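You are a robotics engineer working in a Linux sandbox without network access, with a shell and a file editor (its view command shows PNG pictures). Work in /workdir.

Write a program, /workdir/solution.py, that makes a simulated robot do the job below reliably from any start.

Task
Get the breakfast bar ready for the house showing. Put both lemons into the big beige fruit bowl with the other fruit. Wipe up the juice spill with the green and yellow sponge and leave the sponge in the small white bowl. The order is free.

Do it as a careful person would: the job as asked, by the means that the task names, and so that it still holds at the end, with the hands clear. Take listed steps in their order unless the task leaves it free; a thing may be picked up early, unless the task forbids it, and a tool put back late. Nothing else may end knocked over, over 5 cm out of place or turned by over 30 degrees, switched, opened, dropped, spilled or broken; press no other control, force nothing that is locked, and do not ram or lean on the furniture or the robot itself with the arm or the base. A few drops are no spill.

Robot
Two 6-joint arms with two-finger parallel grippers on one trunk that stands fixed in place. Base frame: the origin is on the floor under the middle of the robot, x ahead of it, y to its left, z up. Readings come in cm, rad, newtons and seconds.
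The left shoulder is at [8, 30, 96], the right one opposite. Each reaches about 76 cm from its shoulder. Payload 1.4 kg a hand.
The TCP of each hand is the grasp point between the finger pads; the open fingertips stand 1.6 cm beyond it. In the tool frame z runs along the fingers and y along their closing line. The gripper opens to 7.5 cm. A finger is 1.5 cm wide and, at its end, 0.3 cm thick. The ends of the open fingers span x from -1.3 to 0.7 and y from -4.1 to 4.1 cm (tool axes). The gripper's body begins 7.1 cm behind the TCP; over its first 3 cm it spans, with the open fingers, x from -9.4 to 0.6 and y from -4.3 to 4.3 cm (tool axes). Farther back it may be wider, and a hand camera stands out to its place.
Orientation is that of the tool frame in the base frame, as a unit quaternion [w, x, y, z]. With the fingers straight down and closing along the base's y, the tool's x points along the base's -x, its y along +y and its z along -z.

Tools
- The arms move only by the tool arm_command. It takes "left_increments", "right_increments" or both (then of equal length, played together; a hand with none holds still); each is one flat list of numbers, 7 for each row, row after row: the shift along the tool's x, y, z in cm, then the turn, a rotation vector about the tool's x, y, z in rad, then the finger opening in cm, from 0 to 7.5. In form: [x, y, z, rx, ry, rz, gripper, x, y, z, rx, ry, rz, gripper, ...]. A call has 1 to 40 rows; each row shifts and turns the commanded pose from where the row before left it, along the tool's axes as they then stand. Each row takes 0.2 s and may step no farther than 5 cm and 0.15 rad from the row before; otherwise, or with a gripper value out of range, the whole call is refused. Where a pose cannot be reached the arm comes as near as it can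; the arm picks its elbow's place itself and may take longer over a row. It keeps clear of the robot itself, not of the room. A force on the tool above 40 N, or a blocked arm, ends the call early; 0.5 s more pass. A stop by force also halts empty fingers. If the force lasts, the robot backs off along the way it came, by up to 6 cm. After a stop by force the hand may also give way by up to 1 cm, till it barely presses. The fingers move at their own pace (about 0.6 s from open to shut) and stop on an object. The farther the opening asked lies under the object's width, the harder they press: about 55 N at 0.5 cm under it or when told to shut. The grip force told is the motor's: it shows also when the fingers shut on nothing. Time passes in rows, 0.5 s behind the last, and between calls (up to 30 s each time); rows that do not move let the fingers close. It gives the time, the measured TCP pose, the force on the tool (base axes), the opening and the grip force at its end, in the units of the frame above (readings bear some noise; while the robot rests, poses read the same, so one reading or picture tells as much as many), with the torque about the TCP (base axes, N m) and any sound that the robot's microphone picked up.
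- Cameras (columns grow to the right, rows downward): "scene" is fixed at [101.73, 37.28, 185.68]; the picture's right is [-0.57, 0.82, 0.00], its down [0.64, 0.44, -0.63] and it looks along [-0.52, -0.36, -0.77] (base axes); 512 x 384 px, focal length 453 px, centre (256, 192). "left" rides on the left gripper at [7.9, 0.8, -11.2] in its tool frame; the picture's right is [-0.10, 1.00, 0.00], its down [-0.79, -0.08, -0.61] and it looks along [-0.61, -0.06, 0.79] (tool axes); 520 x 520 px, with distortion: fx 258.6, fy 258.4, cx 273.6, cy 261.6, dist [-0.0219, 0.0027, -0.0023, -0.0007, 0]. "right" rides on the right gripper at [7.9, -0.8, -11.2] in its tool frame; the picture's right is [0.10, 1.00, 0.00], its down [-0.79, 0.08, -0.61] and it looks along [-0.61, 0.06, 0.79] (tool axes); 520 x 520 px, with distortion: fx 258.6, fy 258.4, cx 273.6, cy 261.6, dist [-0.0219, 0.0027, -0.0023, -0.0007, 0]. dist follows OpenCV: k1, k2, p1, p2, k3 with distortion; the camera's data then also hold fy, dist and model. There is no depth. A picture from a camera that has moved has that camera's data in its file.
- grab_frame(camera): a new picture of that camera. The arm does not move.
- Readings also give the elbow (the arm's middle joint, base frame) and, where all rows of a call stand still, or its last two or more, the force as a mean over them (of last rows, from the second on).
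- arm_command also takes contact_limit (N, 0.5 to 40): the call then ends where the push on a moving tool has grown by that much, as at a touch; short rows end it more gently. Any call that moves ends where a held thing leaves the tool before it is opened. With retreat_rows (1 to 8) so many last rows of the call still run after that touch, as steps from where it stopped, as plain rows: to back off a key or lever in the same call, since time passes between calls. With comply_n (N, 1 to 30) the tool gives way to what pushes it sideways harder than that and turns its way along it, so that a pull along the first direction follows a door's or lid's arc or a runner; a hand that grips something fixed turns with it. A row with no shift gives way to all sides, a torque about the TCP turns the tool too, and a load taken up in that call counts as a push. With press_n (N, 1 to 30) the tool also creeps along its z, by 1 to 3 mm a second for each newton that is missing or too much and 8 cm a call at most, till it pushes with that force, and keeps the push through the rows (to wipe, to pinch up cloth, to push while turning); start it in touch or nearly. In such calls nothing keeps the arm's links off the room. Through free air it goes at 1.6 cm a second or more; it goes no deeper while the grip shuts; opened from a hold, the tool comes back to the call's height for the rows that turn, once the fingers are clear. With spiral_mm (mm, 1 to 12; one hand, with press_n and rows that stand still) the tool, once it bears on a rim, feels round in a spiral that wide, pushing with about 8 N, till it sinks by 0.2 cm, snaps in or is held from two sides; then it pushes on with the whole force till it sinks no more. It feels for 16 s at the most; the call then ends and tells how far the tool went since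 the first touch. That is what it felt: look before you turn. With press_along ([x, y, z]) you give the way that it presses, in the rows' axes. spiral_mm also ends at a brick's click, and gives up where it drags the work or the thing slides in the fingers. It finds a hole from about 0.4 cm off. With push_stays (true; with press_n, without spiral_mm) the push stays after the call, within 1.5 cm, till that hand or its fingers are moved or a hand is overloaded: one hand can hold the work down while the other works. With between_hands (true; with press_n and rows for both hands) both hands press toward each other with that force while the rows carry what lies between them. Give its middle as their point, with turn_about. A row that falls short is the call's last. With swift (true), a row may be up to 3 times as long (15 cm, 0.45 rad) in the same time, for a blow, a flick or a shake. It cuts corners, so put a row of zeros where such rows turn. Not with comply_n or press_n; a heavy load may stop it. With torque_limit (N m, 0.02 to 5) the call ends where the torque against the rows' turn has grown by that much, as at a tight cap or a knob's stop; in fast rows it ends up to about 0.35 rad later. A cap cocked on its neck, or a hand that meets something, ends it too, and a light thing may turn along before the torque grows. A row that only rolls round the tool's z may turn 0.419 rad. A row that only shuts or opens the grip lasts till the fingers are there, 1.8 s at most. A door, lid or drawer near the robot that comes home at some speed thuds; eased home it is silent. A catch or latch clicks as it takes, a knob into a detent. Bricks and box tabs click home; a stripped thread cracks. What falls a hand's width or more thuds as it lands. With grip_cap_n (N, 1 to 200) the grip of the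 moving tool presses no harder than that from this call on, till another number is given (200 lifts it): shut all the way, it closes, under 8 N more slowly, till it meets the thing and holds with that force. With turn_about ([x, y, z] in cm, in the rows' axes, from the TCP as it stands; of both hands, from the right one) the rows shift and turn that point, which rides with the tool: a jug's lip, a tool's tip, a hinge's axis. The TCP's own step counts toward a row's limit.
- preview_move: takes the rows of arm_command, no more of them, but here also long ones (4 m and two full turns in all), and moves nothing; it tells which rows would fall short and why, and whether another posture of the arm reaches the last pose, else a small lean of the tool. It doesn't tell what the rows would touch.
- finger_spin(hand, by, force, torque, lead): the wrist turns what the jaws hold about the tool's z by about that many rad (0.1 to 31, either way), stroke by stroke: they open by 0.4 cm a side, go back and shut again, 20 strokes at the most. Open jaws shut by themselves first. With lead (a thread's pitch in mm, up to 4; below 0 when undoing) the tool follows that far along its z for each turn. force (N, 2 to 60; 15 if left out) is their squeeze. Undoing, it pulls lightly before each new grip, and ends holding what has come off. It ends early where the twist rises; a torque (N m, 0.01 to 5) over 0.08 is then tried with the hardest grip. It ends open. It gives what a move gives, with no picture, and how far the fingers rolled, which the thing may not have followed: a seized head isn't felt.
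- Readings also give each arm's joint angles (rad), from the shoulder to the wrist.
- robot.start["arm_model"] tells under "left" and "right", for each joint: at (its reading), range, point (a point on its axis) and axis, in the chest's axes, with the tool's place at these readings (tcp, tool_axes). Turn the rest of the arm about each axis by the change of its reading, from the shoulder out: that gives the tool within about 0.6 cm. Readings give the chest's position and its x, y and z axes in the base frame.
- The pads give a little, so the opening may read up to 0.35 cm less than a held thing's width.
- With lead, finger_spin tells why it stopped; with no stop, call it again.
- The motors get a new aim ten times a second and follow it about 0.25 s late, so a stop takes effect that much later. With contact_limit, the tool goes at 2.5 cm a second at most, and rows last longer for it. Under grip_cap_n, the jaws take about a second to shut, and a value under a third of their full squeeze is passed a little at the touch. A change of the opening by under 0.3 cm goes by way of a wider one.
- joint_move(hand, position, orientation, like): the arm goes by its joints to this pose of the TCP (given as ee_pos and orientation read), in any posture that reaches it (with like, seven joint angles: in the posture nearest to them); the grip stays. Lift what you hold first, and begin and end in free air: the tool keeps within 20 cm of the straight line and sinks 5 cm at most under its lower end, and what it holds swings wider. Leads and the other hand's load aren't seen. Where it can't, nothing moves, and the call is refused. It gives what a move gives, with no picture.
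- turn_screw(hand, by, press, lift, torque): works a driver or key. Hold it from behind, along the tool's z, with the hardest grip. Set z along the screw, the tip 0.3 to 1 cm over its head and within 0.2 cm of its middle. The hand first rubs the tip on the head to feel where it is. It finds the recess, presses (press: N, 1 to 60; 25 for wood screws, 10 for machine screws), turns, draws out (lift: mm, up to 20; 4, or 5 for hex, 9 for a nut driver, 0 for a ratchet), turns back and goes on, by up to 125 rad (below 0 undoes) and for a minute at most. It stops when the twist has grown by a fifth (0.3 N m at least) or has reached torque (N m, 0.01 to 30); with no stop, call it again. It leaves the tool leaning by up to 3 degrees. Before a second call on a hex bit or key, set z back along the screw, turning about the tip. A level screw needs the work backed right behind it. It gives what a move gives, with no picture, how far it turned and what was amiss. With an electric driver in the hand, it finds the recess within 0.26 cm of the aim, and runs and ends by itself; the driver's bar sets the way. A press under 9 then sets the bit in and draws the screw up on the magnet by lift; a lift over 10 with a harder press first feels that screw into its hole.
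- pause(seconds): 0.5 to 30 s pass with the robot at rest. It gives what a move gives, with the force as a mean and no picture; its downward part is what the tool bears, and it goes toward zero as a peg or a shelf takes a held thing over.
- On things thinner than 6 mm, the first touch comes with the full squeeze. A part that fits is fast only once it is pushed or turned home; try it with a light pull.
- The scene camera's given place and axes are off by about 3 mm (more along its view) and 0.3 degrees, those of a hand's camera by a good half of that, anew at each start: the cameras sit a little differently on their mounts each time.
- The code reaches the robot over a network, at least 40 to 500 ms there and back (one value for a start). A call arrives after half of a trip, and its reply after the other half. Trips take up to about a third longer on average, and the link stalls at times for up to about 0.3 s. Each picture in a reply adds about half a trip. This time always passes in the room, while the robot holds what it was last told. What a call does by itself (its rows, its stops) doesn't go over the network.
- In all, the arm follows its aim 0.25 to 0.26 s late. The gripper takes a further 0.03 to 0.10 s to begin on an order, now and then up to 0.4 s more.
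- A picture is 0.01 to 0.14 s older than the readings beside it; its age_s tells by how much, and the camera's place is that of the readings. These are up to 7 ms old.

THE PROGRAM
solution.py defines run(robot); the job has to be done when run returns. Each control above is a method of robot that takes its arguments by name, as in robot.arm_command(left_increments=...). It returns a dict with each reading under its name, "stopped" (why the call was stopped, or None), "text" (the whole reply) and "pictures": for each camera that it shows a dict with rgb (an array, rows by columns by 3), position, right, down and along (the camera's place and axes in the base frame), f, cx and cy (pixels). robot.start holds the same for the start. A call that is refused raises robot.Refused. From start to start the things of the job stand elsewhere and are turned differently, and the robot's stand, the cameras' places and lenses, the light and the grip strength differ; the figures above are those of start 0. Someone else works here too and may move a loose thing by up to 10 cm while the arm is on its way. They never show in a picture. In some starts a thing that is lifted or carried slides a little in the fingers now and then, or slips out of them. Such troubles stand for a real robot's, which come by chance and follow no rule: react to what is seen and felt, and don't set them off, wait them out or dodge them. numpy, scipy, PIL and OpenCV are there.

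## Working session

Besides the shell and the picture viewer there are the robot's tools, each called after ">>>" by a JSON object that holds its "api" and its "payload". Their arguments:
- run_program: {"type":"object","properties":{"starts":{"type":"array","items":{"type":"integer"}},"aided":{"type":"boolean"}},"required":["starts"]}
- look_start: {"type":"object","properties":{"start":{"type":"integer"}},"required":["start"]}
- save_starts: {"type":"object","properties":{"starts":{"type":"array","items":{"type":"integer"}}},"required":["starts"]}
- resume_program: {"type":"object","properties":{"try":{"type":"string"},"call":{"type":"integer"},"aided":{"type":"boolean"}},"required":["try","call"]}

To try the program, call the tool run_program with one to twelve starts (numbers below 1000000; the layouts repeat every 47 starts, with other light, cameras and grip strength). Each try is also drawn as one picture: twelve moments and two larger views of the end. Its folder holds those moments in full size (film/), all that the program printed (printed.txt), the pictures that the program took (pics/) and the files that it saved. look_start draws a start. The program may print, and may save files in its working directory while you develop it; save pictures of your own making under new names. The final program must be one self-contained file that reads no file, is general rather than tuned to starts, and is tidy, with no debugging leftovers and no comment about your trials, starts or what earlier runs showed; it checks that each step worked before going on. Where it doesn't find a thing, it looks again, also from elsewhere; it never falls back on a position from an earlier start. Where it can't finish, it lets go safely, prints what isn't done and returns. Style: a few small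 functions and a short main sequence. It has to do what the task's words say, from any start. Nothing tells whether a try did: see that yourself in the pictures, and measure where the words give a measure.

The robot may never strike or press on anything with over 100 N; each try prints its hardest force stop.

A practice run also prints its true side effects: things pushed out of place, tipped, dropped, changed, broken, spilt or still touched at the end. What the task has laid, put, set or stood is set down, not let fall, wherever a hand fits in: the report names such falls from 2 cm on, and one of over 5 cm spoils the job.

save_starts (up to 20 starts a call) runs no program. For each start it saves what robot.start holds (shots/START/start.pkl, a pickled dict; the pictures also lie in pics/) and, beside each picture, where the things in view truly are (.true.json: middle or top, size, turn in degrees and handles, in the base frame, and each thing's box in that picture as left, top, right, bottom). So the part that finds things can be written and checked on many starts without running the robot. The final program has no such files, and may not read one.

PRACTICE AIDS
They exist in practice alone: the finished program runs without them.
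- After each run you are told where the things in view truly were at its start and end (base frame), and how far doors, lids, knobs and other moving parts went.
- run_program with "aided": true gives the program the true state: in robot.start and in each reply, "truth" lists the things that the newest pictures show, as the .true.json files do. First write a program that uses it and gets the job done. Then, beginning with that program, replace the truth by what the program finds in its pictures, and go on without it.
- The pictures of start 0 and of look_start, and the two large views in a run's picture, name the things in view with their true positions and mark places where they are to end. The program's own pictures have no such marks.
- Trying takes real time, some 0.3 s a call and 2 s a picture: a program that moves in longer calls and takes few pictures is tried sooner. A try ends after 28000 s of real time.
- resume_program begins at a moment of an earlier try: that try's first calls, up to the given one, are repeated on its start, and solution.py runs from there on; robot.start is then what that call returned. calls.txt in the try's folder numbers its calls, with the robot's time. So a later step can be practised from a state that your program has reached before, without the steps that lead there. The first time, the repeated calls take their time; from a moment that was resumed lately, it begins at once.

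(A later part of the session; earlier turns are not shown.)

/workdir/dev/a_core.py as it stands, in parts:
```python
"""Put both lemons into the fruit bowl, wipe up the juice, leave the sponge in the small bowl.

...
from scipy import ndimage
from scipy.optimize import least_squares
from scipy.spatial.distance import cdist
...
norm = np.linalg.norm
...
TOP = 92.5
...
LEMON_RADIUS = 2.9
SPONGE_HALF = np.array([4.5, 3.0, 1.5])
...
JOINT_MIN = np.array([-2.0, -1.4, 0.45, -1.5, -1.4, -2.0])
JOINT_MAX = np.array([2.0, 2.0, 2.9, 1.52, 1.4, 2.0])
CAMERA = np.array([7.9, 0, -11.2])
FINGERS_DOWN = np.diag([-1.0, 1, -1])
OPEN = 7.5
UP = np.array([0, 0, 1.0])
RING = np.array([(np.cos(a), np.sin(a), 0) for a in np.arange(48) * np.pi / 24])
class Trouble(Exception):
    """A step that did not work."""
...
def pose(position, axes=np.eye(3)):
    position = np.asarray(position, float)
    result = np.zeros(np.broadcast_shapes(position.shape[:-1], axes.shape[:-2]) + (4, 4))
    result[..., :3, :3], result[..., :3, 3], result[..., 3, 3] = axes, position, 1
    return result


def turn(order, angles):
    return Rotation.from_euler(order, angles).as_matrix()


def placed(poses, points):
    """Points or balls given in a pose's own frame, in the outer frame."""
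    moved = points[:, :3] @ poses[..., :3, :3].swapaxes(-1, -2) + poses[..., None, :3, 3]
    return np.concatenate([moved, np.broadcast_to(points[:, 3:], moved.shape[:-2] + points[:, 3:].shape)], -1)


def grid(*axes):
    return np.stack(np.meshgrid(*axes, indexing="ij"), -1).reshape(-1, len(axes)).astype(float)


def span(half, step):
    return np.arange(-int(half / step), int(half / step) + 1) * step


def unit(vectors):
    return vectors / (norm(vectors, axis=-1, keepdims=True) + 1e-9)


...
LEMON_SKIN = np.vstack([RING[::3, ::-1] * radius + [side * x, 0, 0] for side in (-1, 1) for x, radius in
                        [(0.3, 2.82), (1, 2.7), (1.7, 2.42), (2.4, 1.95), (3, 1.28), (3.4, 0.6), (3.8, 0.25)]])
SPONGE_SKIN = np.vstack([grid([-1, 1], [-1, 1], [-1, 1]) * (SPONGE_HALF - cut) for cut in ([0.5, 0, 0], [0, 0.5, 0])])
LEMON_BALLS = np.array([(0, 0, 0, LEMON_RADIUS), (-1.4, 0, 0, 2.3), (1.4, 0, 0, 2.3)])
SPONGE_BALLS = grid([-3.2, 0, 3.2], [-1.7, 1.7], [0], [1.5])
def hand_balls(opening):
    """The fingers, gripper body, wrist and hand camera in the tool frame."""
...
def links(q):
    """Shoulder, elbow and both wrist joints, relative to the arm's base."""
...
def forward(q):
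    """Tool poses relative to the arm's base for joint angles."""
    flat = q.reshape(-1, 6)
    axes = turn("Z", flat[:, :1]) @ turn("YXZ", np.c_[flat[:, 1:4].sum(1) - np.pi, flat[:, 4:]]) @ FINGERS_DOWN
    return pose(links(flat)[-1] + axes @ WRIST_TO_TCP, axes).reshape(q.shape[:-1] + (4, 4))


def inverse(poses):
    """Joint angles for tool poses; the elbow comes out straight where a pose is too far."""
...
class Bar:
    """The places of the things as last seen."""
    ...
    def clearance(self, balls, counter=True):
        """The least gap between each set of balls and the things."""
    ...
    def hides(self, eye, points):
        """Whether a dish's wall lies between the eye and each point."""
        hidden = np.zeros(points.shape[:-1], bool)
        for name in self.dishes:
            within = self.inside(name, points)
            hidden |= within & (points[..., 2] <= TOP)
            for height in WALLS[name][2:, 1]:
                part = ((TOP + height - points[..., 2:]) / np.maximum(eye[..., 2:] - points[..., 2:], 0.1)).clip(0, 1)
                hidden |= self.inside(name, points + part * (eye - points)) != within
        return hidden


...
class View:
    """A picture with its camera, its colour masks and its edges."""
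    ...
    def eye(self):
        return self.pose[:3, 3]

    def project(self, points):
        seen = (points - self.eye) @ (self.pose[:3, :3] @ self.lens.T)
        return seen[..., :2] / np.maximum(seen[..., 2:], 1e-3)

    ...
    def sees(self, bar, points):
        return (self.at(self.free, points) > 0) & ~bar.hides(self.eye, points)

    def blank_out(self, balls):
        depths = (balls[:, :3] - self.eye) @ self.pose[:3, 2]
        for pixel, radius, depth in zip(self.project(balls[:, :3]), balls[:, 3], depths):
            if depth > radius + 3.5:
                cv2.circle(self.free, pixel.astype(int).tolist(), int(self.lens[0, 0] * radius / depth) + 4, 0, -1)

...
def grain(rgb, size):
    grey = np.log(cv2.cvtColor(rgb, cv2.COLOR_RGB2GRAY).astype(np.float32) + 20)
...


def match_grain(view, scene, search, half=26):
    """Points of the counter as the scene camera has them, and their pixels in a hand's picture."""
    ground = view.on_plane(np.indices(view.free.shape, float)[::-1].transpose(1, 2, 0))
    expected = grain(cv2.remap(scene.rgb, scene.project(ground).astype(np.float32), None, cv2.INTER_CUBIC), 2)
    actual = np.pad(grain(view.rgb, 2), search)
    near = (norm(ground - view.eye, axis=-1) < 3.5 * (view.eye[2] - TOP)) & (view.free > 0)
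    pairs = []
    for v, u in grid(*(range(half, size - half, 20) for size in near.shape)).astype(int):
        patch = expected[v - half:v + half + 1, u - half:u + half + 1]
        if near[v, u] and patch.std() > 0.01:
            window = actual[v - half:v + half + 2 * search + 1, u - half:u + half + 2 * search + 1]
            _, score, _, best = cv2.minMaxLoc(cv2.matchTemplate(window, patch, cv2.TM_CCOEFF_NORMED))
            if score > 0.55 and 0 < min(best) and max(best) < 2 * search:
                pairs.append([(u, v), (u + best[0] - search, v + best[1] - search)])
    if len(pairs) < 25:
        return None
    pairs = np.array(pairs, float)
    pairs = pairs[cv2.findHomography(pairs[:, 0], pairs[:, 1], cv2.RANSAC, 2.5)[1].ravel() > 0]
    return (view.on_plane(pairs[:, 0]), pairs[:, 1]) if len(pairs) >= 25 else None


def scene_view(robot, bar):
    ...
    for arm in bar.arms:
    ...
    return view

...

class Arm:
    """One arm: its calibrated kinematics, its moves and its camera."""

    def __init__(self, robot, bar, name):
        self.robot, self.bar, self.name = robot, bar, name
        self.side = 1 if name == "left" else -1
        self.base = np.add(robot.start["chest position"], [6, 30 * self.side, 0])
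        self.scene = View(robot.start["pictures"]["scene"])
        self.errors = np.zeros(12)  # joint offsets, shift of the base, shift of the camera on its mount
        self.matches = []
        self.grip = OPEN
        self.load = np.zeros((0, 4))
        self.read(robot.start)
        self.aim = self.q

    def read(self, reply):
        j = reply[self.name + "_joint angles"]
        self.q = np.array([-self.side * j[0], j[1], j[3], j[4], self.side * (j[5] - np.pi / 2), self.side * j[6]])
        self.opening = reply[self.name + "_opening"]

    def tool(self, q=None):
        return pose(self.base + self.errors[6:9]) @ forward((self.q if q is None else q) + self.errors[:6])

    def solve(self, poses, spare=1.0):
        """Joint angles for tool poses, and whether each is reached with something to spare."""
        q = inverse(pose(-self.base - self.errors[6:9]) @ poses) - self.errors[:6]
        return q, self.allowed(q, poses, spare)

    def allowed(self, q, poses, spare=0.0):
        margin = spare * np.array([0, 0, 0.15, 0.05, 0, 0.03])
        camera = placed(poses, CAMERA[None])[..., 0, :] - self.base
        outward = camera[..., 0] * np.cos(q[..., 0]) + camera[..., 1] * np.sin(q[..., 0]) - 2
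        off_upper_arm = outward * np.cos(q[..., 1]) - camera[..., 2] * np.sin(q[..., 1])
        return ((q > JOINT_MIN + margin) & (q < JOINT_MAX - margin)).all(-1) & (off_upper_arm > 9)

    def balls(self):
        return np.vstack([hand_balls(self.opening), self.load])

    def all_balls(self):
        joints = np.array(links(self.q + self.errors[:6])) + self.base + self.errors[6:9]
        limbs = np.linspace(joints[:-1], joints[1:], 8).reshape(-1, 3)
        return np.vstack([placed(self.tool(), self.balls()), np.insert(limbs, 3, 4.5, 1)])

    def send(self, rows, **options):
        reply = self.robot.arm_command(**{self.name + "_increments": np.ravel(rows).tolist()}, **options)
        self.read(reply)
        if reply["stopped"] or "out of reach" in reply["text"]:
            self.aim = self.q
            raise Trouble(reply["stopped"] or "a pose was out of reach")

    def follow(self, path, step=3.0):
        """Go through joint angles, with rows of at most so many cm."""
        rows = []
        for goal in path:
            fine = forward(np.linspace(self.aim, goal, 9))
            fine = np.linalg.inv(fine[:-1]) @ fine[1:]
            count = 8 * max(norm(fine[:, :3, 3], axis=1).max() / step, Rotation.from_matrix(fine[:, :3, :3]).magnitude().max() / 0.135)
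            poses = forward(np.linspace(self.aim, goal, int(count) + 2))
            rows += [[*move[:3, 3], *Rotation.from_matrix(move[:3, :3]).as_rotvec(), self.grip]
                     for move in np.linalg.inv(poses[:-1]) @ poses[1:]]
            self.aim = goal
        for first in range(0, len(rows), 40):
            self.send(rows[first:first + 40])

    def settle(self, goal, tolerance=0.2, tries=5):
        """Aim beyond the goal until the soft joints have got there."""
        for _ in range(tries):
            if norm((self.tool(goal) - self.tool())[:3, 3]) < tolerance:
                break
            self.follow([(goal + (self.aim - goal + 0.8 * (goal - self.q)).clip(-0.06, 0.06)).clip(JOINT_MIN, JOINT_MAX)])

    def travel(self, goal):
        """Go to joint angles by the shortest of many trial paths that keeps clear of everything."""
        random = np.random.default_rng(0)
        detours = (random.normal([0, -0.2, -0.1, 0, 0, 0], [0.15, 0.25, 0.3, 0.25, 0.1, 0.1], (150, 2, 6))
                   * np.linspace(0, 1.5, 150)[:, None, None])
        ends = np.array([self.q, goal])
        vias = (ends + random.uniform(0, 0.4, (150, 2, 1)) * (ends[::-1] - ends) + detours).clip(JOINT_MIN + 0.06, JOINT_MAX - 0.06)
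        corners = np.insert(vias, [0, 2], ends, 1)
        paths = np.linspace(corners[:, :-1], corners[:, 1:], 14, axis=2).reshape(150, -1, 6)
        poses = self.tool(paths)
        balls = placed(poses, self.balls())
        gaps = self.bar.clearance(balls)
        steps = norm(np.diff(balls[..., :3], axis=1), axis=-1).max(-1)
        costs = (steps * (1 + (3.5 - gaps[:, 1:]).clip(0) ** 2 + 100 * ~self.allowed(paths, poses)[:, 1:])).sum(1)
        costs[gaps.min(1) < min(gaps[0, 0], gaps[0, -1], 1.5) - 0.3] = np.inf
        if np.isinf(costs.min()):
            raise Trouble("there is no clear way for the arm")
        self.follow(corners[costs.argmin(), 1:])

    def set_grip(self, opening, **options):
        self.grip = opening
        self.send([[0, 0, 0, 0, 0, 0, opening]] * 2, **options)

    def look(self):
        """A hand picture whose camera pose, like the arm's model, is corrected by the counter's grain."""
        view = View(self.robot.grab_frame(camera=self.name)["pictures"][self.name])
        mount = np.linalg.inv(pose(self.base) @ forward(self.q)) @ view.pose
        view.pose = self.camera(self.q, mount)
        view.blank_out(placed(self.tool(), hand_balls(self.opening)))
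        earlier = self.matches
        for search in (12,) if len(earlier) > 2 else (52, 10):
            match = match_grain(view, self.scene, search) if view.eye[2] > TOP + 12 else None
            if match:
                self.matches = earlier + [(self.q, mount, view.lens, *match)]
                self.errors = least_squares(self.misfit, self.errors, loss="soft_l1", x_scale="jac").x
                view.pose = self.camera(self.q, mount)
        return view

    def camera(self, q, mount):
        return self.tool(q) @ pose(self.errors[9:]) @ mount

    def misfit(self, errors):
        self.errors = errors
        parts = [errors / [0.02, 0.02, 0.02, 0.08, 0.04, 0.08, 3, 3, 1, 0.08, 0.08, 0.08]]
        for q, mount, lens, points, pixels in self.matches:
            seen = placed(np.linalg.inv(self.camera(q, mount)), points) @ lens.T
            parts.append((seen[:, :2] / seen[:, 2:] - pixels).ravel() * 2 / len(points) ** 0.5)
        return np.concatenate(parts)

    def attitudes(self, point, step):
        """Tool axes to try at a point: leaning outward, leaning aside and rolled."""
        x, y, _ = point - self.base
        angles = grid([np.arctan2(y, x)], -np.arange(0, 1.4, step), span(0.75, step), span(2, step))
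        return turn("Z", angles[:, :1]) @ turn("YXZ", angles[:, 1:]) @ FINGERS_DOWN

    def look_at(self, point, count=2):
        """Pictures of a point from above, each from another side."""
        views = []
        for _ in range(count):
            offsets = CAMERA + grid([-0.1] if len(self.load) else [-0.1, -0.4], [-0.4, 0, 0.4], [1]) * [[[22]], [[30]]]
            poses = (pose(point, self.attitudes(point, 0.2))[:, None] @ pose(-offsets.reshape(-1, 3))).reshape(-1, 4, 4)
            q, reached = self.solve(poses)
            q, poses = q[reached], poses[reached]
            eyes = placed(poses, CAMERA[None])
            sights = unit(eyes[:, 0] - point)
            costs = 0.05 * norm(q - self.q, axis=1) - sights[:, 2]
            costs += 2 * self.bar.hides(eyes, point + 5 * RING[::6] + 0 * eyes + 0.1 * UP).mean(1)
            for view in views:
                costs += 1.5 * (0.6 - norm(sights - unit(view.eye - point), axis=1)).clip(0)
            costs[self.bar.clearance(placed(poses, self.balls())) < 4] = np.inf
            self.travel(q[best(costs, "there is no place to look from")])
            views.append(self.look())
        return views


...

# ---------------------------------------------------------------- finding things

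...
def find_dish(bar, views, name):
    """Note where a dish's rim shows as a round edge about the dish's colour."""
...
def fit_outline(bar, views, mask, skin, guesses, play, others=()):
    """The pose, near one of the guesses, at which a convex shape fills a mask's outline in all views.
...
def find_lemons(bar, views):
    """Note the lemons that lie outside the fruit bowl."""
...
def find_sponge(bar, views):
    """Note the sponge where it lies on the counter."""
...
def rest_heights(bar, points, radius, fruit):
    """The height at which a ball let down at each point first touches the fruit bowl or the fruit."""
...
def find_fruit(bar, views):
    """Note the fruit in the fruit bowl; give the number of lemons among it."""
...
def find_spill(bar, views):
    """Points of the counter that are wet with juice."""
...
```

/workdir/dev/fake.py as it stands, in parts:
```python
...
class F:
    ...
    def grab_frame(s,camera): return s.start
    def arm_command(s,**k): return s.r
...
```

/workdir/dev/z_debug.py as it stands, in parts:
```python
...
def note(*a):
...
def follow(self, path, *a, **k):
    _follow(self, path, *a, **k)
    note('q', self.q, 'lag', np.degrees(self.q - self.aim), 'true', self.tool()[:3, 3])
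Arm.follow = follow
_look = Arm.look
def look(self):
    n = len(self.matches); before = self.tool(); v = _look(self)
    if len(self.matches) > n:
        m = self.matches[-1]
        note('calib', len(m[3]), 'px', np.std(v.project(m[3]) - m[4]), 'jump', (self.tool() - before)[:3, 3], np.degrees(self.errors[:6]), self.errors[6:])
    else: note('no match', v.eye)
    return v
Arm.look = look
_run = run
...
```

View /workdir/pics/b.png

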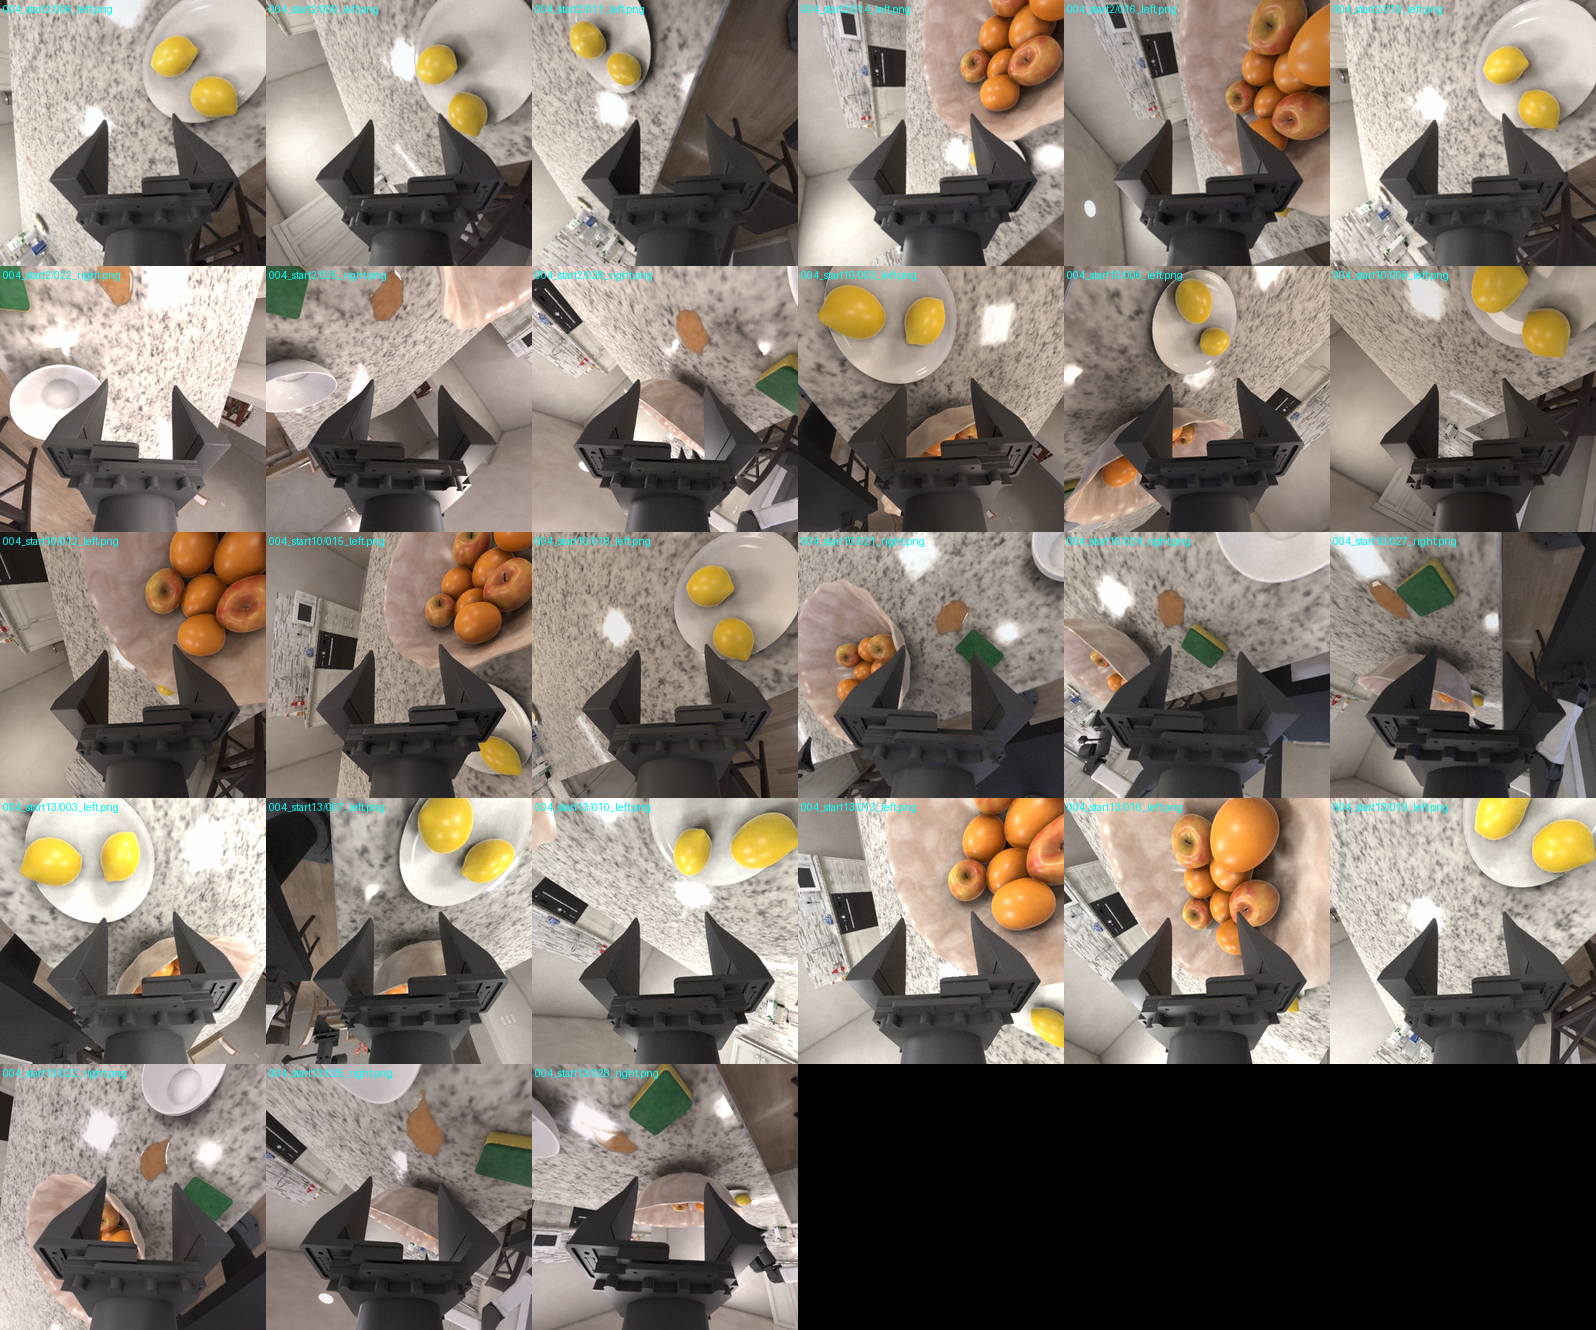

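```bash
cd /workdir; python - <<'EOF'
s=open('dev/a_core.py').read()
a=s.index('class Arm:'); b=s.index('# ---------------------------------------------------------------- finding things')
s=s[:a]+'''class Arm:
    """One arm: its calibrated kinematics, its moves and its camera."""

    def __init__(self, robot, bar, name):
        self.robot, self.bar, self.name = robot, bar, name
        self.side = 1 if name == "left" else -1
        self.base = np.add(robot.start["chest position"], [6, 30 * self.side, 0])
        self.scene = View(robot.start["pictures"]["scene"])
        self.errors = np.zeros(18)  # joint offsets, base shift, camera shift on its mount, present joint play
        self.doubt = np.diag([0.015, 0.015, 0.015, 0.07, 0.03, 0.07, 2.5, 2.5, 0.7, 0.12, 0.12, 0.2]) ** 2
        self.grip = OPEN
        self.load = np.zeros((0, 4))
        self.read(robot.start)

    def read(self, reply):
        j = reply[self.name + "_joint angles"]
        self.q = np.array([-self.side * j[0], j[1], j[3], j[4], self.side * (j[5] - np.pi / 2), self.side * j[6]])
        self.opening = reply[self.name + "_opening"]

    def tool(self, q=None):
        return pose(self.base + self.errors[6:9]) @ forward((self.q if q is None else q) + self.errors[:6] + self.errors[12:])

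    def solve(self, poses, spare=1.0):
        """Joint angles for tool poses, and whether each is reached with something to spare."""
        q = inverse(pose(-self.base - self.errors[6:9]) @ poses) - self.errors[:6] - self.errors[12:]
        return q, self.allowed(q, poses, spare)

    def allowed(self, q, poses, spare=0.0):
        margin = spare * np.array([0, 0, 0.15, 0.05, 0, 0.03])
        camera = placed(poses, CAMERA[None])[..., 0, :] - self.base
        outward = camera[..., 0] * np.cos(q[..., 0]) + camera[..., 1] * np.sin(q[..., 0]) - 2
        off_upper_arm = outward * np.cos(q[..., 1]) - camera[..., 2] * np.sin(q[..., 1])
        return ((q > JOINT_MIN + margin) & (q < JOINT_MAX - margin)).all(-1) & (off_upper_arm > 9)

    def balls(self):
        return np.vstack([hand_balls(self.opening), self.load])

    def all_balls(self):
        joints = np.array(links(self.q + self.errors[:6])) + self.base + self.errors[6:9]
        limbs = np.linspace(joints[:-1], joints[1:], 8).reshape(-1, 3)
        return np.vstack([placed(self.tool(), self.balls()), np.insert(limbs, 3, 4.5, 1)])

    def send(self, rows, **options):
        reply = self.robot.arm_command(**{self.name + "_increments": np.ravel(rows).tolist()}, **options)
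        self.read(reply)
        if reply["stopped"] or "out of reach" in reply["text"]:
            raise Trouble(reply["stopped"] or "a pose was out of reach")

    def follow(self, path, step=3.0, **options):
        """Go through joint angles, with rows of at most so many cm."""
        rows = []
        for start, goal in zip([self.q, *path], path):
            fine = forward(np.linspace(start, goal, 9))
            fine = np.linalg.inv(fine[:-1]) @ fine[1:]
            count = 8 * max(norm(fine[:, :3, 3], axis=1).max() / step, Rotation.from_matrix(fine[:, :3, :3]).magnitude().max() / 0.135)
            poses = forward(np.linspace(start, goal, int(count) + 2))
            rows += [[*move[:3, 3], *Rotation.from_matrix(move[:3, :3]).as_rotvec(), self.grip]
                     for move in np.linalg.inv(poses[:-1]) @ poses[1:]]
        for first in range(0, len(rows), 40):
            self.send(rows[first:first + 40], **options)

    def reach(self, goal, tries=3, step=1.0):
        """Go straight to a near pose, and aim again while the soft joints stay short of it."""
        q = self.solve(goal)[0].clip(JOINT_MIN, JOINT_MAX)
        for attempt in range(tries):
            self.follow([self.q + (q - self.q) * (0.8 if attempt else 1)], step)
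            miss = norm((goal - self.tool())[:3, 3])
            if miss < 0.2 or (attempt and miss > 1.2):
                break
        return miss

    def travel(self, goal):
        """Go to a pose by the shortest of many trial paths that keeps clear of everything."""
        random = np.random.default_rng(0)
        ends = np.array([self.q, self.solve(goal)[0]])
        detours = (random.normal([0, -0.2, -0.1, 0, 0, 0], [0.15, 0.25, 0.3, 0.25, 0.1, 0.1], (150, 2, 6))
                   * np.linspace(0, 1.5, 150)[:, None, None])
        vias = (ends + random.uniform(0, 0.4, (150, 2, 1)) * (ends[::-1] - ends) + detours).clip(JOINT_MIN + 0.06, JOINT_MAX - 0.06)
        corners = np.insert(vias, [0, 2], ends, 1)
        paths = np.linspace(corners[:, :-1], corners[:, 1:], 14, axis=2).reshape(150, -1, 6)
        poses = self.tool(paths)
        balls = placed(poses, self.balls())
        gaps = self.bar.clearance(balls)
        steps = norm(np.diff(balls[..., :3], axis=1), axis=-1).max(-1)
        costs = (steps * (1 + (3.5 - gaps[:, 1:]).clip(0) ** 2 + 100 * ~self.allowed(paths, poses)[:, 1:])).sum(1)
        clear = gaps.min(1) > min(gaps[0, 0], gaps[0, -1], 1.5) - 0.3
        self.follow(corners[cheapest(costs, clear, "there is no clear way for the arm")[0], 1:])
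        self.errors[12:] = 0

    def set_grip(self, opening, **options):
        self.grip = opening
        self.send([[0, 0, 0, 0, 0, 0, opening]] * 2, **options)

    def look(self):
        """A hand picture whose camera pose, like the arm's model, is corrected by the counter's grain."""
        view = View(self.robot.grab_frame(camera=self.name)["pictures"][self.name])
        mount = np.linalg.inv(pose(self.base) @ forward(self.q)) @ view.pose
        prior, spread = self.errors * (np.arange(18) < 12), block_diag(self.doubt, np.diag(JOINT_PLAY) ** 2)
        weights = np.linalg.inv(np.linalg.cholesky(spread))

        def misfit(errors, points, pixels):
            self.errors = errors.copy()
            view.pose = self.tool() @ pose(errors[9:12]) @ mount
            return np.r_[weights @ (errors - prior), 0.25 * (view.project(points) - pixels).ravel()]

        view.pose = self.tool() @ pose(prior[9:12]) @ mount
        view.blank_out(placed(self.tool(), hand_balls(self.opening)))
        for search in (52, 10) if self.doubt[5, 5] > 0.02 ** 2 else (14, 6):
            match = match_grain(self.bar, view, self.scene, search) if view.eye[2] > TOP + 12 else None
            if match:
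                fit = least_squares(misfit, self.errors, args=match, x_scale="jac")
                misfit(fit.x, *match)
                self.doubt = np.linalg.inv(fit.jac.T @ fit.jac)[:12, :12]
                note("calib", len(match[0]), 4 * fit.fun[18:].std(), norm(fit.fun[:18]))
        return view

    def attitudes(self, point, step):
        """Tool axes to try at a point: leaning outward, leaning aside and rolled."""
        x, y, _ = point - self.base
        return turn("Z", np.arctan2(y, x)) @ turn("YXZ", grid(-np.arange(0, 1.4, step / 2), span(0.75, step), span(2, step))) @ FINGERS_DOWN

    def look_at(self, point, radius, count=2):
        """Pictures from above of what lies within a radius of a point, each from another side."""
        offsets = CAMERA + unit(grid([0] if len(self.load) else [-0.1, -0.35], span(0.4, 0.2), [1])) * [[[20]], [[27]], [[35]]]
        poses = (pose(point, self.attitudes(point, 0.28))[:, None] @ pose(-offsets.reshape(-1, 3))).reshape(-1, 4, 4)
        q, reached = self.solve(poses)
        q, poses, ring = q[reached], poses[reached], point + radius * RING[::6] + 0.1 * UP
        eyes = placed(poses, CAMERA[None])
        sights, rays = unit(eyes[:, 0] - point), (ring - eyes) @ poses[:, :3, :3] @ turn("Y", -0.66)
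        framed = (abs(rays[..., :2] / rays[..., 2:] - [0.52, 0]) < [0.42, 0.85]).all(-1)
        costs = 1.5 * (self.bar.hides(eyes, ring + 0 * eyes) | ~framed).mean(1) - sights[:, 2]
        views = []
        for _ in range(count):
            order = cheapest(costs + 0.05 * norm(q - self.q, axis=1), True, "there is no place to look from")[:1500]
            gaps = self.bar.clearance(placed(poses[order], self.balls()))
            chosen = order[gaps.clip(max=4).argmax()]
            self.travel(poses[chosen])
            views.append(self.look())
            views[-1].blank_out(placed(self.tool(), self.load))
            costs += 1.5 * (0.6 - norm(sights - sights[chosen], axis=1)).clip(0)
        return views


def cheapest(costs, possible, trouble):
    """The indices of the possible choices, cheapest first."""
    order = np.argsort(costs)
    order = order[np.broadcast_to(possible, order.shape)[order]]
    if not len(order):
        raise Trouble(trouble)
    return order


'''+s[b:]
s=s.replace("from scipy.optimize","from scipy.linalg import block_diag\nfrom scipy.optimize")
s=s.replace("CAMERA = np","JOINT_PLAY = np.array([0.003, 0.002, 0.002, 0.004, 0.005, 0.005])\nCAMERA = np")
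s=s.replace("def match_grain(view,","def match_grain(bar, view,")
s=s.replace("""    pairs = []
    for v, u in grid(*(range(half, size - half, 20) for size in near.shape)).astype(int):
""","""    pairs, spots = [], grid(*(range(half, size - half, 20) for size in near.shape)).astype(int)
    points = ground[tuple(spots.T)]
    for v, u in spots[view.sees(bar, points) & scene.sees(bar, points)]:
""")
s=s.replace("hidden |= within & (points[..., 2] <= TOP)","hidden |= within & (points[..., 2] < TOP + 0.2)")
open('dev/a_core.py','w').write(s)
d=open('dev/z_debug.py').read()
d=d.replace("'lag', np.degrees(self.q - self.aim), 'true', self.tool()[:3, 3])","'true', self.tool()[:3, 3], 'lag', (self.tool() - self.tool(path[-1]))[:3, 3])")
a=d.index("    n = len(self.matches)"); b=d.index("Arm.look = look")
d=d[:a]+"""    before = self.tool(); v = _look(self)
    note('jump', (self.tool() - before)[:3, 3], np.degrees(self.errors[:6]).round(1), self.errors[6:12].round(1), np.degrees(self.errors[12:]))
    return v
"""+d[b:]
open('dev/z_debug.py','w').write(d)
EOF
cat > dev/b_task.py <<'EOF'


# ---------------------------------------------------------------- taking and setting down

def ways(poses, distances):
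    """Poses at distances back from each pose, half upward and half back along the fingers."""
    back = unit(UP - poses[..., :3, 2])
    return pose(back[..., None, :] * np.reshape(distances, (-1, 1))) @ poses[..., None, :, :]


def crowding(gaps, wanted=1.5):
    return (wanted - gaps).clip(0) ** 2


def rise(arm):
    """Bring a hand that hangs beside the counter straight up above it."""
    x, y, z = arm.tool()[:3, 3]
    if z < TOP + 8:
        q, reached = arm.solve(pose([x, y, TOP + 11], turn("ZY", grid([arm.q[0]], -np.arange(0.1, 1, 0.1))) @ FINGERS_DOWN))
        arm.follow([q[reached.argmax()]])


def nearest_arm(bar, point):
    return min(bar.arms, key=lambda arm: norm(point - arm.base))


def take(arm, name, thing, grasp, skin, play, squeeze, others=()):
    """Come up to a thing, aim again by the hand camera, grip and lift. Gives its pose in the tool frame."""
    arm.travel(ways(grasp, [7])[0])
    for distance in (4, 0):
        seen = fit_outline(arm.bar, [arm.look()], name, skin, [thing], play, others)
        if seen is None or norm((seen - thing)[:3, 3]) > 1.5:
            raise Trouble(f"the {name} is no longer where it was")
        thing, grasp = seen, pose((seen - thing)[:3, 3]) @ grasp
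        arm.reach(ways(grasp, [distance])[0])
    hold = np.linalg.inv(arm.tool()) @ thing
    hold[1, 3] = 0
    arm.look()
    arm.set_grip(squeeze, grip_cap_n=30)
    arm.look()
    arm.reach(ways(grasp, [7])[0], tries=1)
    return hold


def lemon_grasp(arm, lemon):
    """The grasp across a lemon's waist that has the most room."""
    poses = pose(lemon[:3, 3], arm.attitudes(lemon[:3, 3], 0.1)) @ pose([0.3, 0, 0])
    closing = poses[:, :3, 1]
    costs = 12 * (closing @ lemon[:3, 0]) ** 2 + 6 * closing[:, 2] ** 2 + 2 * (poses[:, 2, 2] + 0.85) ** 2
    q, reached = arm.solve(ways(poses, [0, 7]))
    costs += 0.1 * q[:, 0, 5] ** 2
    order = cheapest(costs, reached.all(1) & (costs < 5), "a lemon lies out of reach")[:2500]
    gaps = arm.bar.clearance(placed(ways(poses[order], [0, 3.5, 7]), hand_balls(OPEN))).min(1)
    i = cheapest(costs[order] + 2 * crowding(gaps, 1), gaps > -0.2, "there is no room to grip a lemon")[0]
    note("grasp", costs[order[i]], "gap", gaps[i], "skew", closing[order[i]] @ lemon[:3, 0], "y", closing[order[i]], "z", poses[order[i], :3, 2])
    return poses[order[i]]


def lemon_release(arm, hold):
    """The tool pose that lays the held lemon into a hollow between the fruit."""
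    bar, steps = arm.bar, span(14.5, 0.25)
    rests = rest_heights(bar, bar.dishes["fruit bowl"] + grid(steps, steps, [0]), LEMON_RADIUS, bar.fruit)
    heights = rests[:, 2].reshape(len(steps), -1)
    hollows = rests[(heights == ndimage.minimum_filter(heights, 9)).ravel() & (rests[:, 2] < TOP + 14.5)]
    note("hollows", (hollows - bar.dishes["fruit bowl"]).round(1).tolist())
    shifts = grid(span(0.8, 0.8), span(0.8, 0.8), [0.6, 1.3, 2, 3])
    poses = pose((hollows[:, None] + shifts).reshape(-1, 1, 3), arm.attitudes(bar.dishes["fruit bowl"], 0.25)) @ pose(-hold[:3, 3])
    costs = np.repeat(np.tile(0.5 * norm(shifts, axis=1) ** 2, len(hollows)), poses.shape[1])
    poses = poses.reshape(-1, 4, 4)
    costs += 4 * poses[:, 2, 1] ** 2 + 2 * (poses[:, 2, :3] @ hold[:3, 0]) ** 2
    reached = arm.solve(ways(poses, [0, 7]))[1].all(1)
    order = cheapest(costs, reached & (abs(poses[:, 2, 1]) < 0.6), "the fruit bowl is out of reach")[:20000]
    gaps = bar.clearance(placed(ways(poses[order], [0, 3.5]), hand_balls(min(OPEN, arm.opening + 1.2)))).min(1)
    lemon_gaps = bar.clearance(placed(ways(poses[order], [0, 2, 4]) @ hold, LEMON_BALLS)).min(1)
    i = cheapest(costs[order] + 2 * crowding(gaps, 1.2) + 5 * crowding(lemon_gaps, 0.3), np.minimum(gaps, lemon_gaps + 0.3) > 0, "there is no room in the fruit bowl")[0]
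    note("release", costs[order[i]], "gap", gaps[i], lemon_gaps[i], (poses[order[i]] @ hold)[:3, 3] - bar.dishes["fruit bowl"], "y", poses[order[i], :3, 1], "z", poses[order[i], :3, 2], len(order))
    return poses[order[i]]


def move_lemon(robot, bar):
    bar.lemons.sort(key=lambda lemon: lemon[0, 3])
    lemon = bar.lemons.pop(0)
    arm = nearest_arm(bar, lemon[:3, 3])
    grasp = lemon_grasp(arm, lemon)
    hold = take(arm, "lemon", lemon, grasp, LEMON_SKIN, np.array([0.3, 0.3, 0.3, 0.01, 0.02, 0.02]), 0, [other[:3, 3] for other in bar.lemons])
    arm.load = placed(hold, LEMON_BALLS)
    note("hold", hold[:3, 3], hold[:3, 0])
    release = lemon_release(arm, hold)
    arm.travel(ways(release, [7])[0])
    seen = fit_outline(bar, [arm.look()], "lemon", LEMON_SKIN, [arm.tool() @ hold], np.array([0.5, 0.5, 0.5, 0.01, 0.1, 0.1]))
    if seen is not None:
        h = np.linalg.inv(arm.tool()) @ seen
        note("hold", h[:3, 3], h[:3, 0])
    arm.reach(ways(release, [2.5])[0])
    arm.reach(release, tries=2, step=0.5)
    arm.look()
    arm.set_grip(min(OPEN, arm.opening + 1.2))
    arm.look()
    arm.load = arm.load[:0]
    arm.reach(ways(release, [7])[0], tries=1)
    arm.set_grip(OPEN)


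# ---------------------------------------------------------------- wiping

def sponge_holds():
    """Poses of the sponge in the tool frame, for grips across its width with more and more lean."""
    leans = np.arange(0.1, 1.11, 0.05)
    heights = 0.9 - SPONGE_HALF[2] + 1.6 * np.cos(leans) + 0.7 * np.sin(leans)
    return np.linalg.inv(pose(heights[:, None] * UP, turn("Y", -leans[:, None]) @ FINGERS_DOWN))


def strokes(arm, spill, holds):
    """For each hold, the best zigzag of tool poses over the spill, and its cost."""
    zigzag = np.array([(a, b, 0) for i, b in enumerate(np.linspace(-1, 1, 4)) for a in np.linspace(-1, 1, 3) * (-1) ** i])
    x, y, _ = spill.mean(0) - arm.base
    paths, costs = [], []
    for heading, inset in grid(span(1.2, 0.1), [0, 0.7, 1.4, 2, 2.6]):
        axes = turn("Z", np.arctan2(y, x) + heading)
        low, high = (spill @ axes).min(0), (spill @ axes).max(0)
        half = np.maximum((high - low) / 2 - [1.4 * inset, inset, 0], [1.5, 0.5, 0])
        paths.append(pose(((low + high) / 2 + zigzag * half) @ axes.T + SPONGE_HALF[2] * UP, axes))
        costs.append(0.4 * inset ** 2 + 0.3 * heading ** 2)
    paths = np.array(paths)
    tools = paths @ np.linalg.inv(holds)[:, None, None]
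    checked = np.concatenate([tools, ways(tools[:, :, 0], [6]), ways(tools[:, :, -1], [6])], 2)
    gaps = np.minimum(arm.bar.clearance(placed(checked, hand_balls(5)[:-1]), counter=False).min(-1),
                      arm.bar.clearance(placed(checked, hand_balls(5)[-1:])).min(-1))
    gaps = np.minimum(gaps, arm.bar.clearance(placed(paths, SPONGE_BALLS), counter=False).min(-1))
    costs = np.where(arm.solve(checked)[1].all(-1) & (gaps > -0.3), costs + 2 * crowding(gaps), np.inf)
    note("strokes", costs.min(1), gaps[np.arange(len(holds)), costs.argmin(1)], costs.argmin(1) % 5)
    return tools[np.arange(len(holds)), costs.argmin(1)], costs.min(1)


def sponge_grasp(arm, sponge, spill):
    """The grasp from which the sponge can also be led flat over the spill."""
    holds = sponge_holds()
    costs = 2 * (holds[:, 2, 2] + 0.85) ** 2 + (strokes(arm, spill, holds)[1] if len(spill) else 0)
    turns = grid([0, np.pi], span(0.2, 0.1), span(0.2, 0.1))
    poses = (sponge @ pose([0, 0, 0], turn("ZXZ", turns))[:, None] @ np.linalg.inv(holds)).reshape(-1, 4, 4)
    costs = (costs + 60 * norm(turns[:, 1:], axis=1, keepdims=True) ** 2).ravel()
    gaps = arm.bar.clearance(placed(ways(poses, [0, 3.5, 7]), hand_balls(OPEN))).min(1)
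    possible = arm.solve(ways(poses, [0, 7]))[1].all(1) & (gaps > -0.5) & np.isfinite(costs)
    i = cheapest(costs + 3 * crowding(gaps, 1), possible, "there is no way to grip the sponge")[0]
    note("grasp", costs[i], "gap", gaps[i], turns[i // len(holds)], "z", poses[i, :3, 2])
    return poses[i]


def wipe(arm, hold, spill):
    (path,), (cost,) = strokes(arm, spill, hold[None])
    if np.isinf(cost):
        raise Trouble("the spill cannot be reached with this grip")
    arm.travel(ways(path[0], [6])[0])
    arm.reach(ways(path[0], [2])[0], tries=2)
    arm.reach(path[0], tries=1)
    arm.look()
    for i in range(0, 12, 3):
        dz = (arm.tool() - path[0])[2, 3]
        arm.follow(arm.solve(pose(dz * UP) @ path[i:i + 3])[0], step=1.2, press_n=4, press_along=(-path[0, 2, :3]).tolist())
        arm.look()
    arm.reach(ways(path[-1], [6])[0], tries=1)


def sponge_release(arm, hold):
    """The tool pose that lays the held sponge low into the small bowl."""
    bar, foot = arm.bar, arm.bar.dishes["small bowl"]
    shifts = grid(span(1, 1), span(1, 1), np.arange(3.2, 6.5, 0.5))
    poses = pose(foot + shifts[:, None], arm.attitudes(foot, 0.2)) @ pose(-hold[:3, 3])
    costs = np.repeat(shifts[:, 2] + 0.4 * norm(shifts[:, :2], axis=1) ** 2, poses.shape[1])
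    poses = poses.reshape(-1, 4, 4)
    costs += 3 * (1 - (poses[:, 2, :3] @ hold[:3, 2]) ** 2)
    order = cheapest(costs, arm.solve(ways(poses, [0, 8]))[1].all(1) & (abs(poses[:, 2, 1]) < 0.3), "the small bowl is out of reach")[:10000]
    gaps = bar.clearance(placed(ways(poses[order], [0, 4]), hand_balls(OPEN))).min(1)
    sponge_gaps = bar.clearance(placed(ways(poses[order], [0, 3]) @ hold, SPONGE_BALLS)).min(1)
    i = cheapest(costs[order] + 3 * crowding(gaps, 0.8) + 5 * crowding(sponge_gaps, 0.3), gaps > -0.2, "there is no room in the small bowl")[0]
    note("release", costs[order[i]], "gap", gaps[i], sponge_gaps[i], (poses[order[i]] @ hold)[:3, 3] - foot, (poses[order[i]] @ hold)[:3, 2])
    return poses[order[i]]


def run(robot):
    bar = Bar()
    left, right = bar.arms = [Arm(robot, bar, name) for name in ("left", "right")]
    find_dish(bar, [left.scene], "fruit bowl")
    for a in bar.arms: rise(a)
    scene = scene_view(robot, bar)
    B = bar.dishes["fruit bowl"]
    rv = right.look_at(B + [-8, -30, 0], 12, 3)
    find_dish(bar, rv + [scene], "small bowl")
    find_sponge(bar, rv + [scene])
    spill = find_spill(bar, rv + [scene]); note('spill', len(spill), spill.mean(0), spill.min(0), spill.max(0))
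    lv = left.look_at(B + [-8, 32, 3], 12, 3)
    find_dish(bar, lv + [scene], "plate")
    find_lemons(bar, lv + [scene])
    bar.unexplored = False
    try:
        for k in range(3):
            bv = left.look_at(B + [0, 0, 10], 12, 2) + [scene_view(robot, bar)]
            if k == 0: find_dish(bar, bv, "fruit bowl")
            note("in bowl", find_fruit(bar, bv))
            if k < 2: move_lemon(robot, bar)
    except Trouble as t:
        print("TROUBLE", t)
    sponge, bar.sponge = bar.sponge, None
    arm = right
    hold = take(arm, "sponge", sponge, sponge_grasp(arm, sponge, spill), SPONGE_SKIN, np.array([0.3, 0.3, 0.05, 0.003, 0.003, 0.02]), 4.5)
    arm.load = placed(hold, SPONGE_BALLS)
    arm.look()
    wipe(arm, hold, spill)
    left_over = find_spill(bar, arm.look_at(spill.mean(0), 5) + [scene_view(robot, bar)])
    note("left over", len(left_over))
    release = sponge_release(arm, hold)
    arm.travel(ways(release, [8])[0])
    arm.reach(ways(release, [3])[0])
    arm.reach(release, tries=2, step=0.5)
    arm.look()
    arm.set_grip(OPEN)
    arm.load = arm.load[:0]
    arm.reach(ways(release, [8])[0], tries=1)
    arm.look()
EOF
cat dev/a_core.py dev/b_task.py dev/z_debug.py > solution.py; python -c "import solution"
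```

```text
(no output)
```

>>> {"api": "run_program", "payload": {"starts": [5,0], "aided": true}}

```text
start 5: the program ran to its end; ended at 177 s after 74 calls; force stops 0; side effects: sponge was laid on the spill, not wiped over it; picture: runs/005_start5/film.png
truly, at the start (base frame, cm): lemon middle [45.2, 43.7, 96.2], turned 63.0 degrees; fruit bowl middle [57.0, 11.0, 100.5], turned 90.0 degrees; lemon middle [54.5, 41.8, 95.8], turned 140.0 degrees; sponge middle [43.0, -13.0, 94.1]; cereal bowl middle [45.9, -40.7, 95.9], turned -175.0 degrees; side plate middle [51.0, 41.0, 93.5], turned 90.0 degrees; orange middle [52.8, 20.1, 101.6], turned -53.0 degrees; apple middle [49.3, 13.7, 100.0], turned -152.0 degrees; orange middle [55.9, 15.4, 97.7], turned 90.0 degrees
truly, at the end (base frame, cm): lemon middle [46.5, 18.4, 104.2], turned 47.0 degrees; fruit bowl middle [57.0, 11.0, 100.5], turned 90.0 degrees; lemon middle [50.3, 22.8, 106.7], turned 49.0 degrees; sponge middle [43.0, -13.0, 94.1]; cereal bowl middle [45.9, -40.7, 95.9], turned -175.0 degrees; orange middle [49.1, 4.5, 101.8], turned 22.0 degrees; apple middle [49.4, 13.8, 100.0], turned -152.0 degrees; orange middle [53.5, 8.5, 97.5], turned 132.0 degrees; orange middle [53.0, 20.2, 101.6], turned -51.0 degrees; apple middle [57.9, 3.1, 99.6], turned -100.0 degrees; orange middle [56.0, 15.4, 97.7], turned 90.0 degrees; orange middle [60.8, 9.4, 97.6], turned 167.0 degrees; apple middle [63.0, 16.3, 99.4], turned -50.0 degrees; side plate middle [51.0, 41.0, 93.5], turned 90.0 degrees

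start 0: the program ran to its end; ended at 183 s after 80 calls; force stops 0; side effects: sponge was laid on the spill, not wiped over it; picture: runs/005_start0/film.png
truly, at the start (base frame, cm): lemon middle [55.2, 33.7, 96.2], turned 63.0 degrees; fruit bowl middle [67.0, 1.0, 100.5], turned 90.0 degrees; lemon middle [64.5, 31.8, 95.8], turned 140.0 degrees; sponge middle [48.1, -26.6, 94.1]; cereal bowl middle [54.6, -41.9, 95.9], turned -106.0 degrees; side plate middle [61.0, 31.0, 93.5], turned 90.0 degrees; orange middle [59.2, -5.5, 101.8], turned 22.0 degrees; orange middle [62.8, 10.1, 101.6], turned -53.0 degrees; apple middle [59.3, 3.7, 100.0], turned -152.0 degrees; orange middle [65.9, 5.4, 97.7], turned 90.0 degrees; orange middle [63.5, -1.5, 97.5], turned 132.0 degrees
truly, at the end (base frame, cm): lemon middle [54.9, -0.5, 103.0], turned 47.0 degrees; fruit bowl middle [67.0, 1.0, 100.5], turned 90.0 degrees; lemon middle [56.9, 7.9, 104.7], turned 99.0 degrees; sponge middle [48.1, -26.6, 94.1]; cereal bowl middle [54.6, -41.9, 95.9], turned -106.0 degrees; orange middle [62.9, 10.1, 101.6], turned -52.0 degrees; apple middle [59.4, 3.8, 100.0], turned -152.0 degrees; orange middle [66.0, 5.4, 97.7], turned 90.0 degrees; orange middle [59.2, -5.6, 101.8], turned 22.0 degrees; apple middle [73.0, 6.3, 99.4], turned -50.0 degrees; orange middle [63.5, -1.5, 97.5], turned 132.0 degrees; orange middle [70.8, -0.6, 97.6], turned 167.0 degrees; apple middle [67.9, -6.9, 99.6], turned -100.0 degrees; side plate middle [61.0, 31.0, 93.5], turned 90.0 degrees
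```

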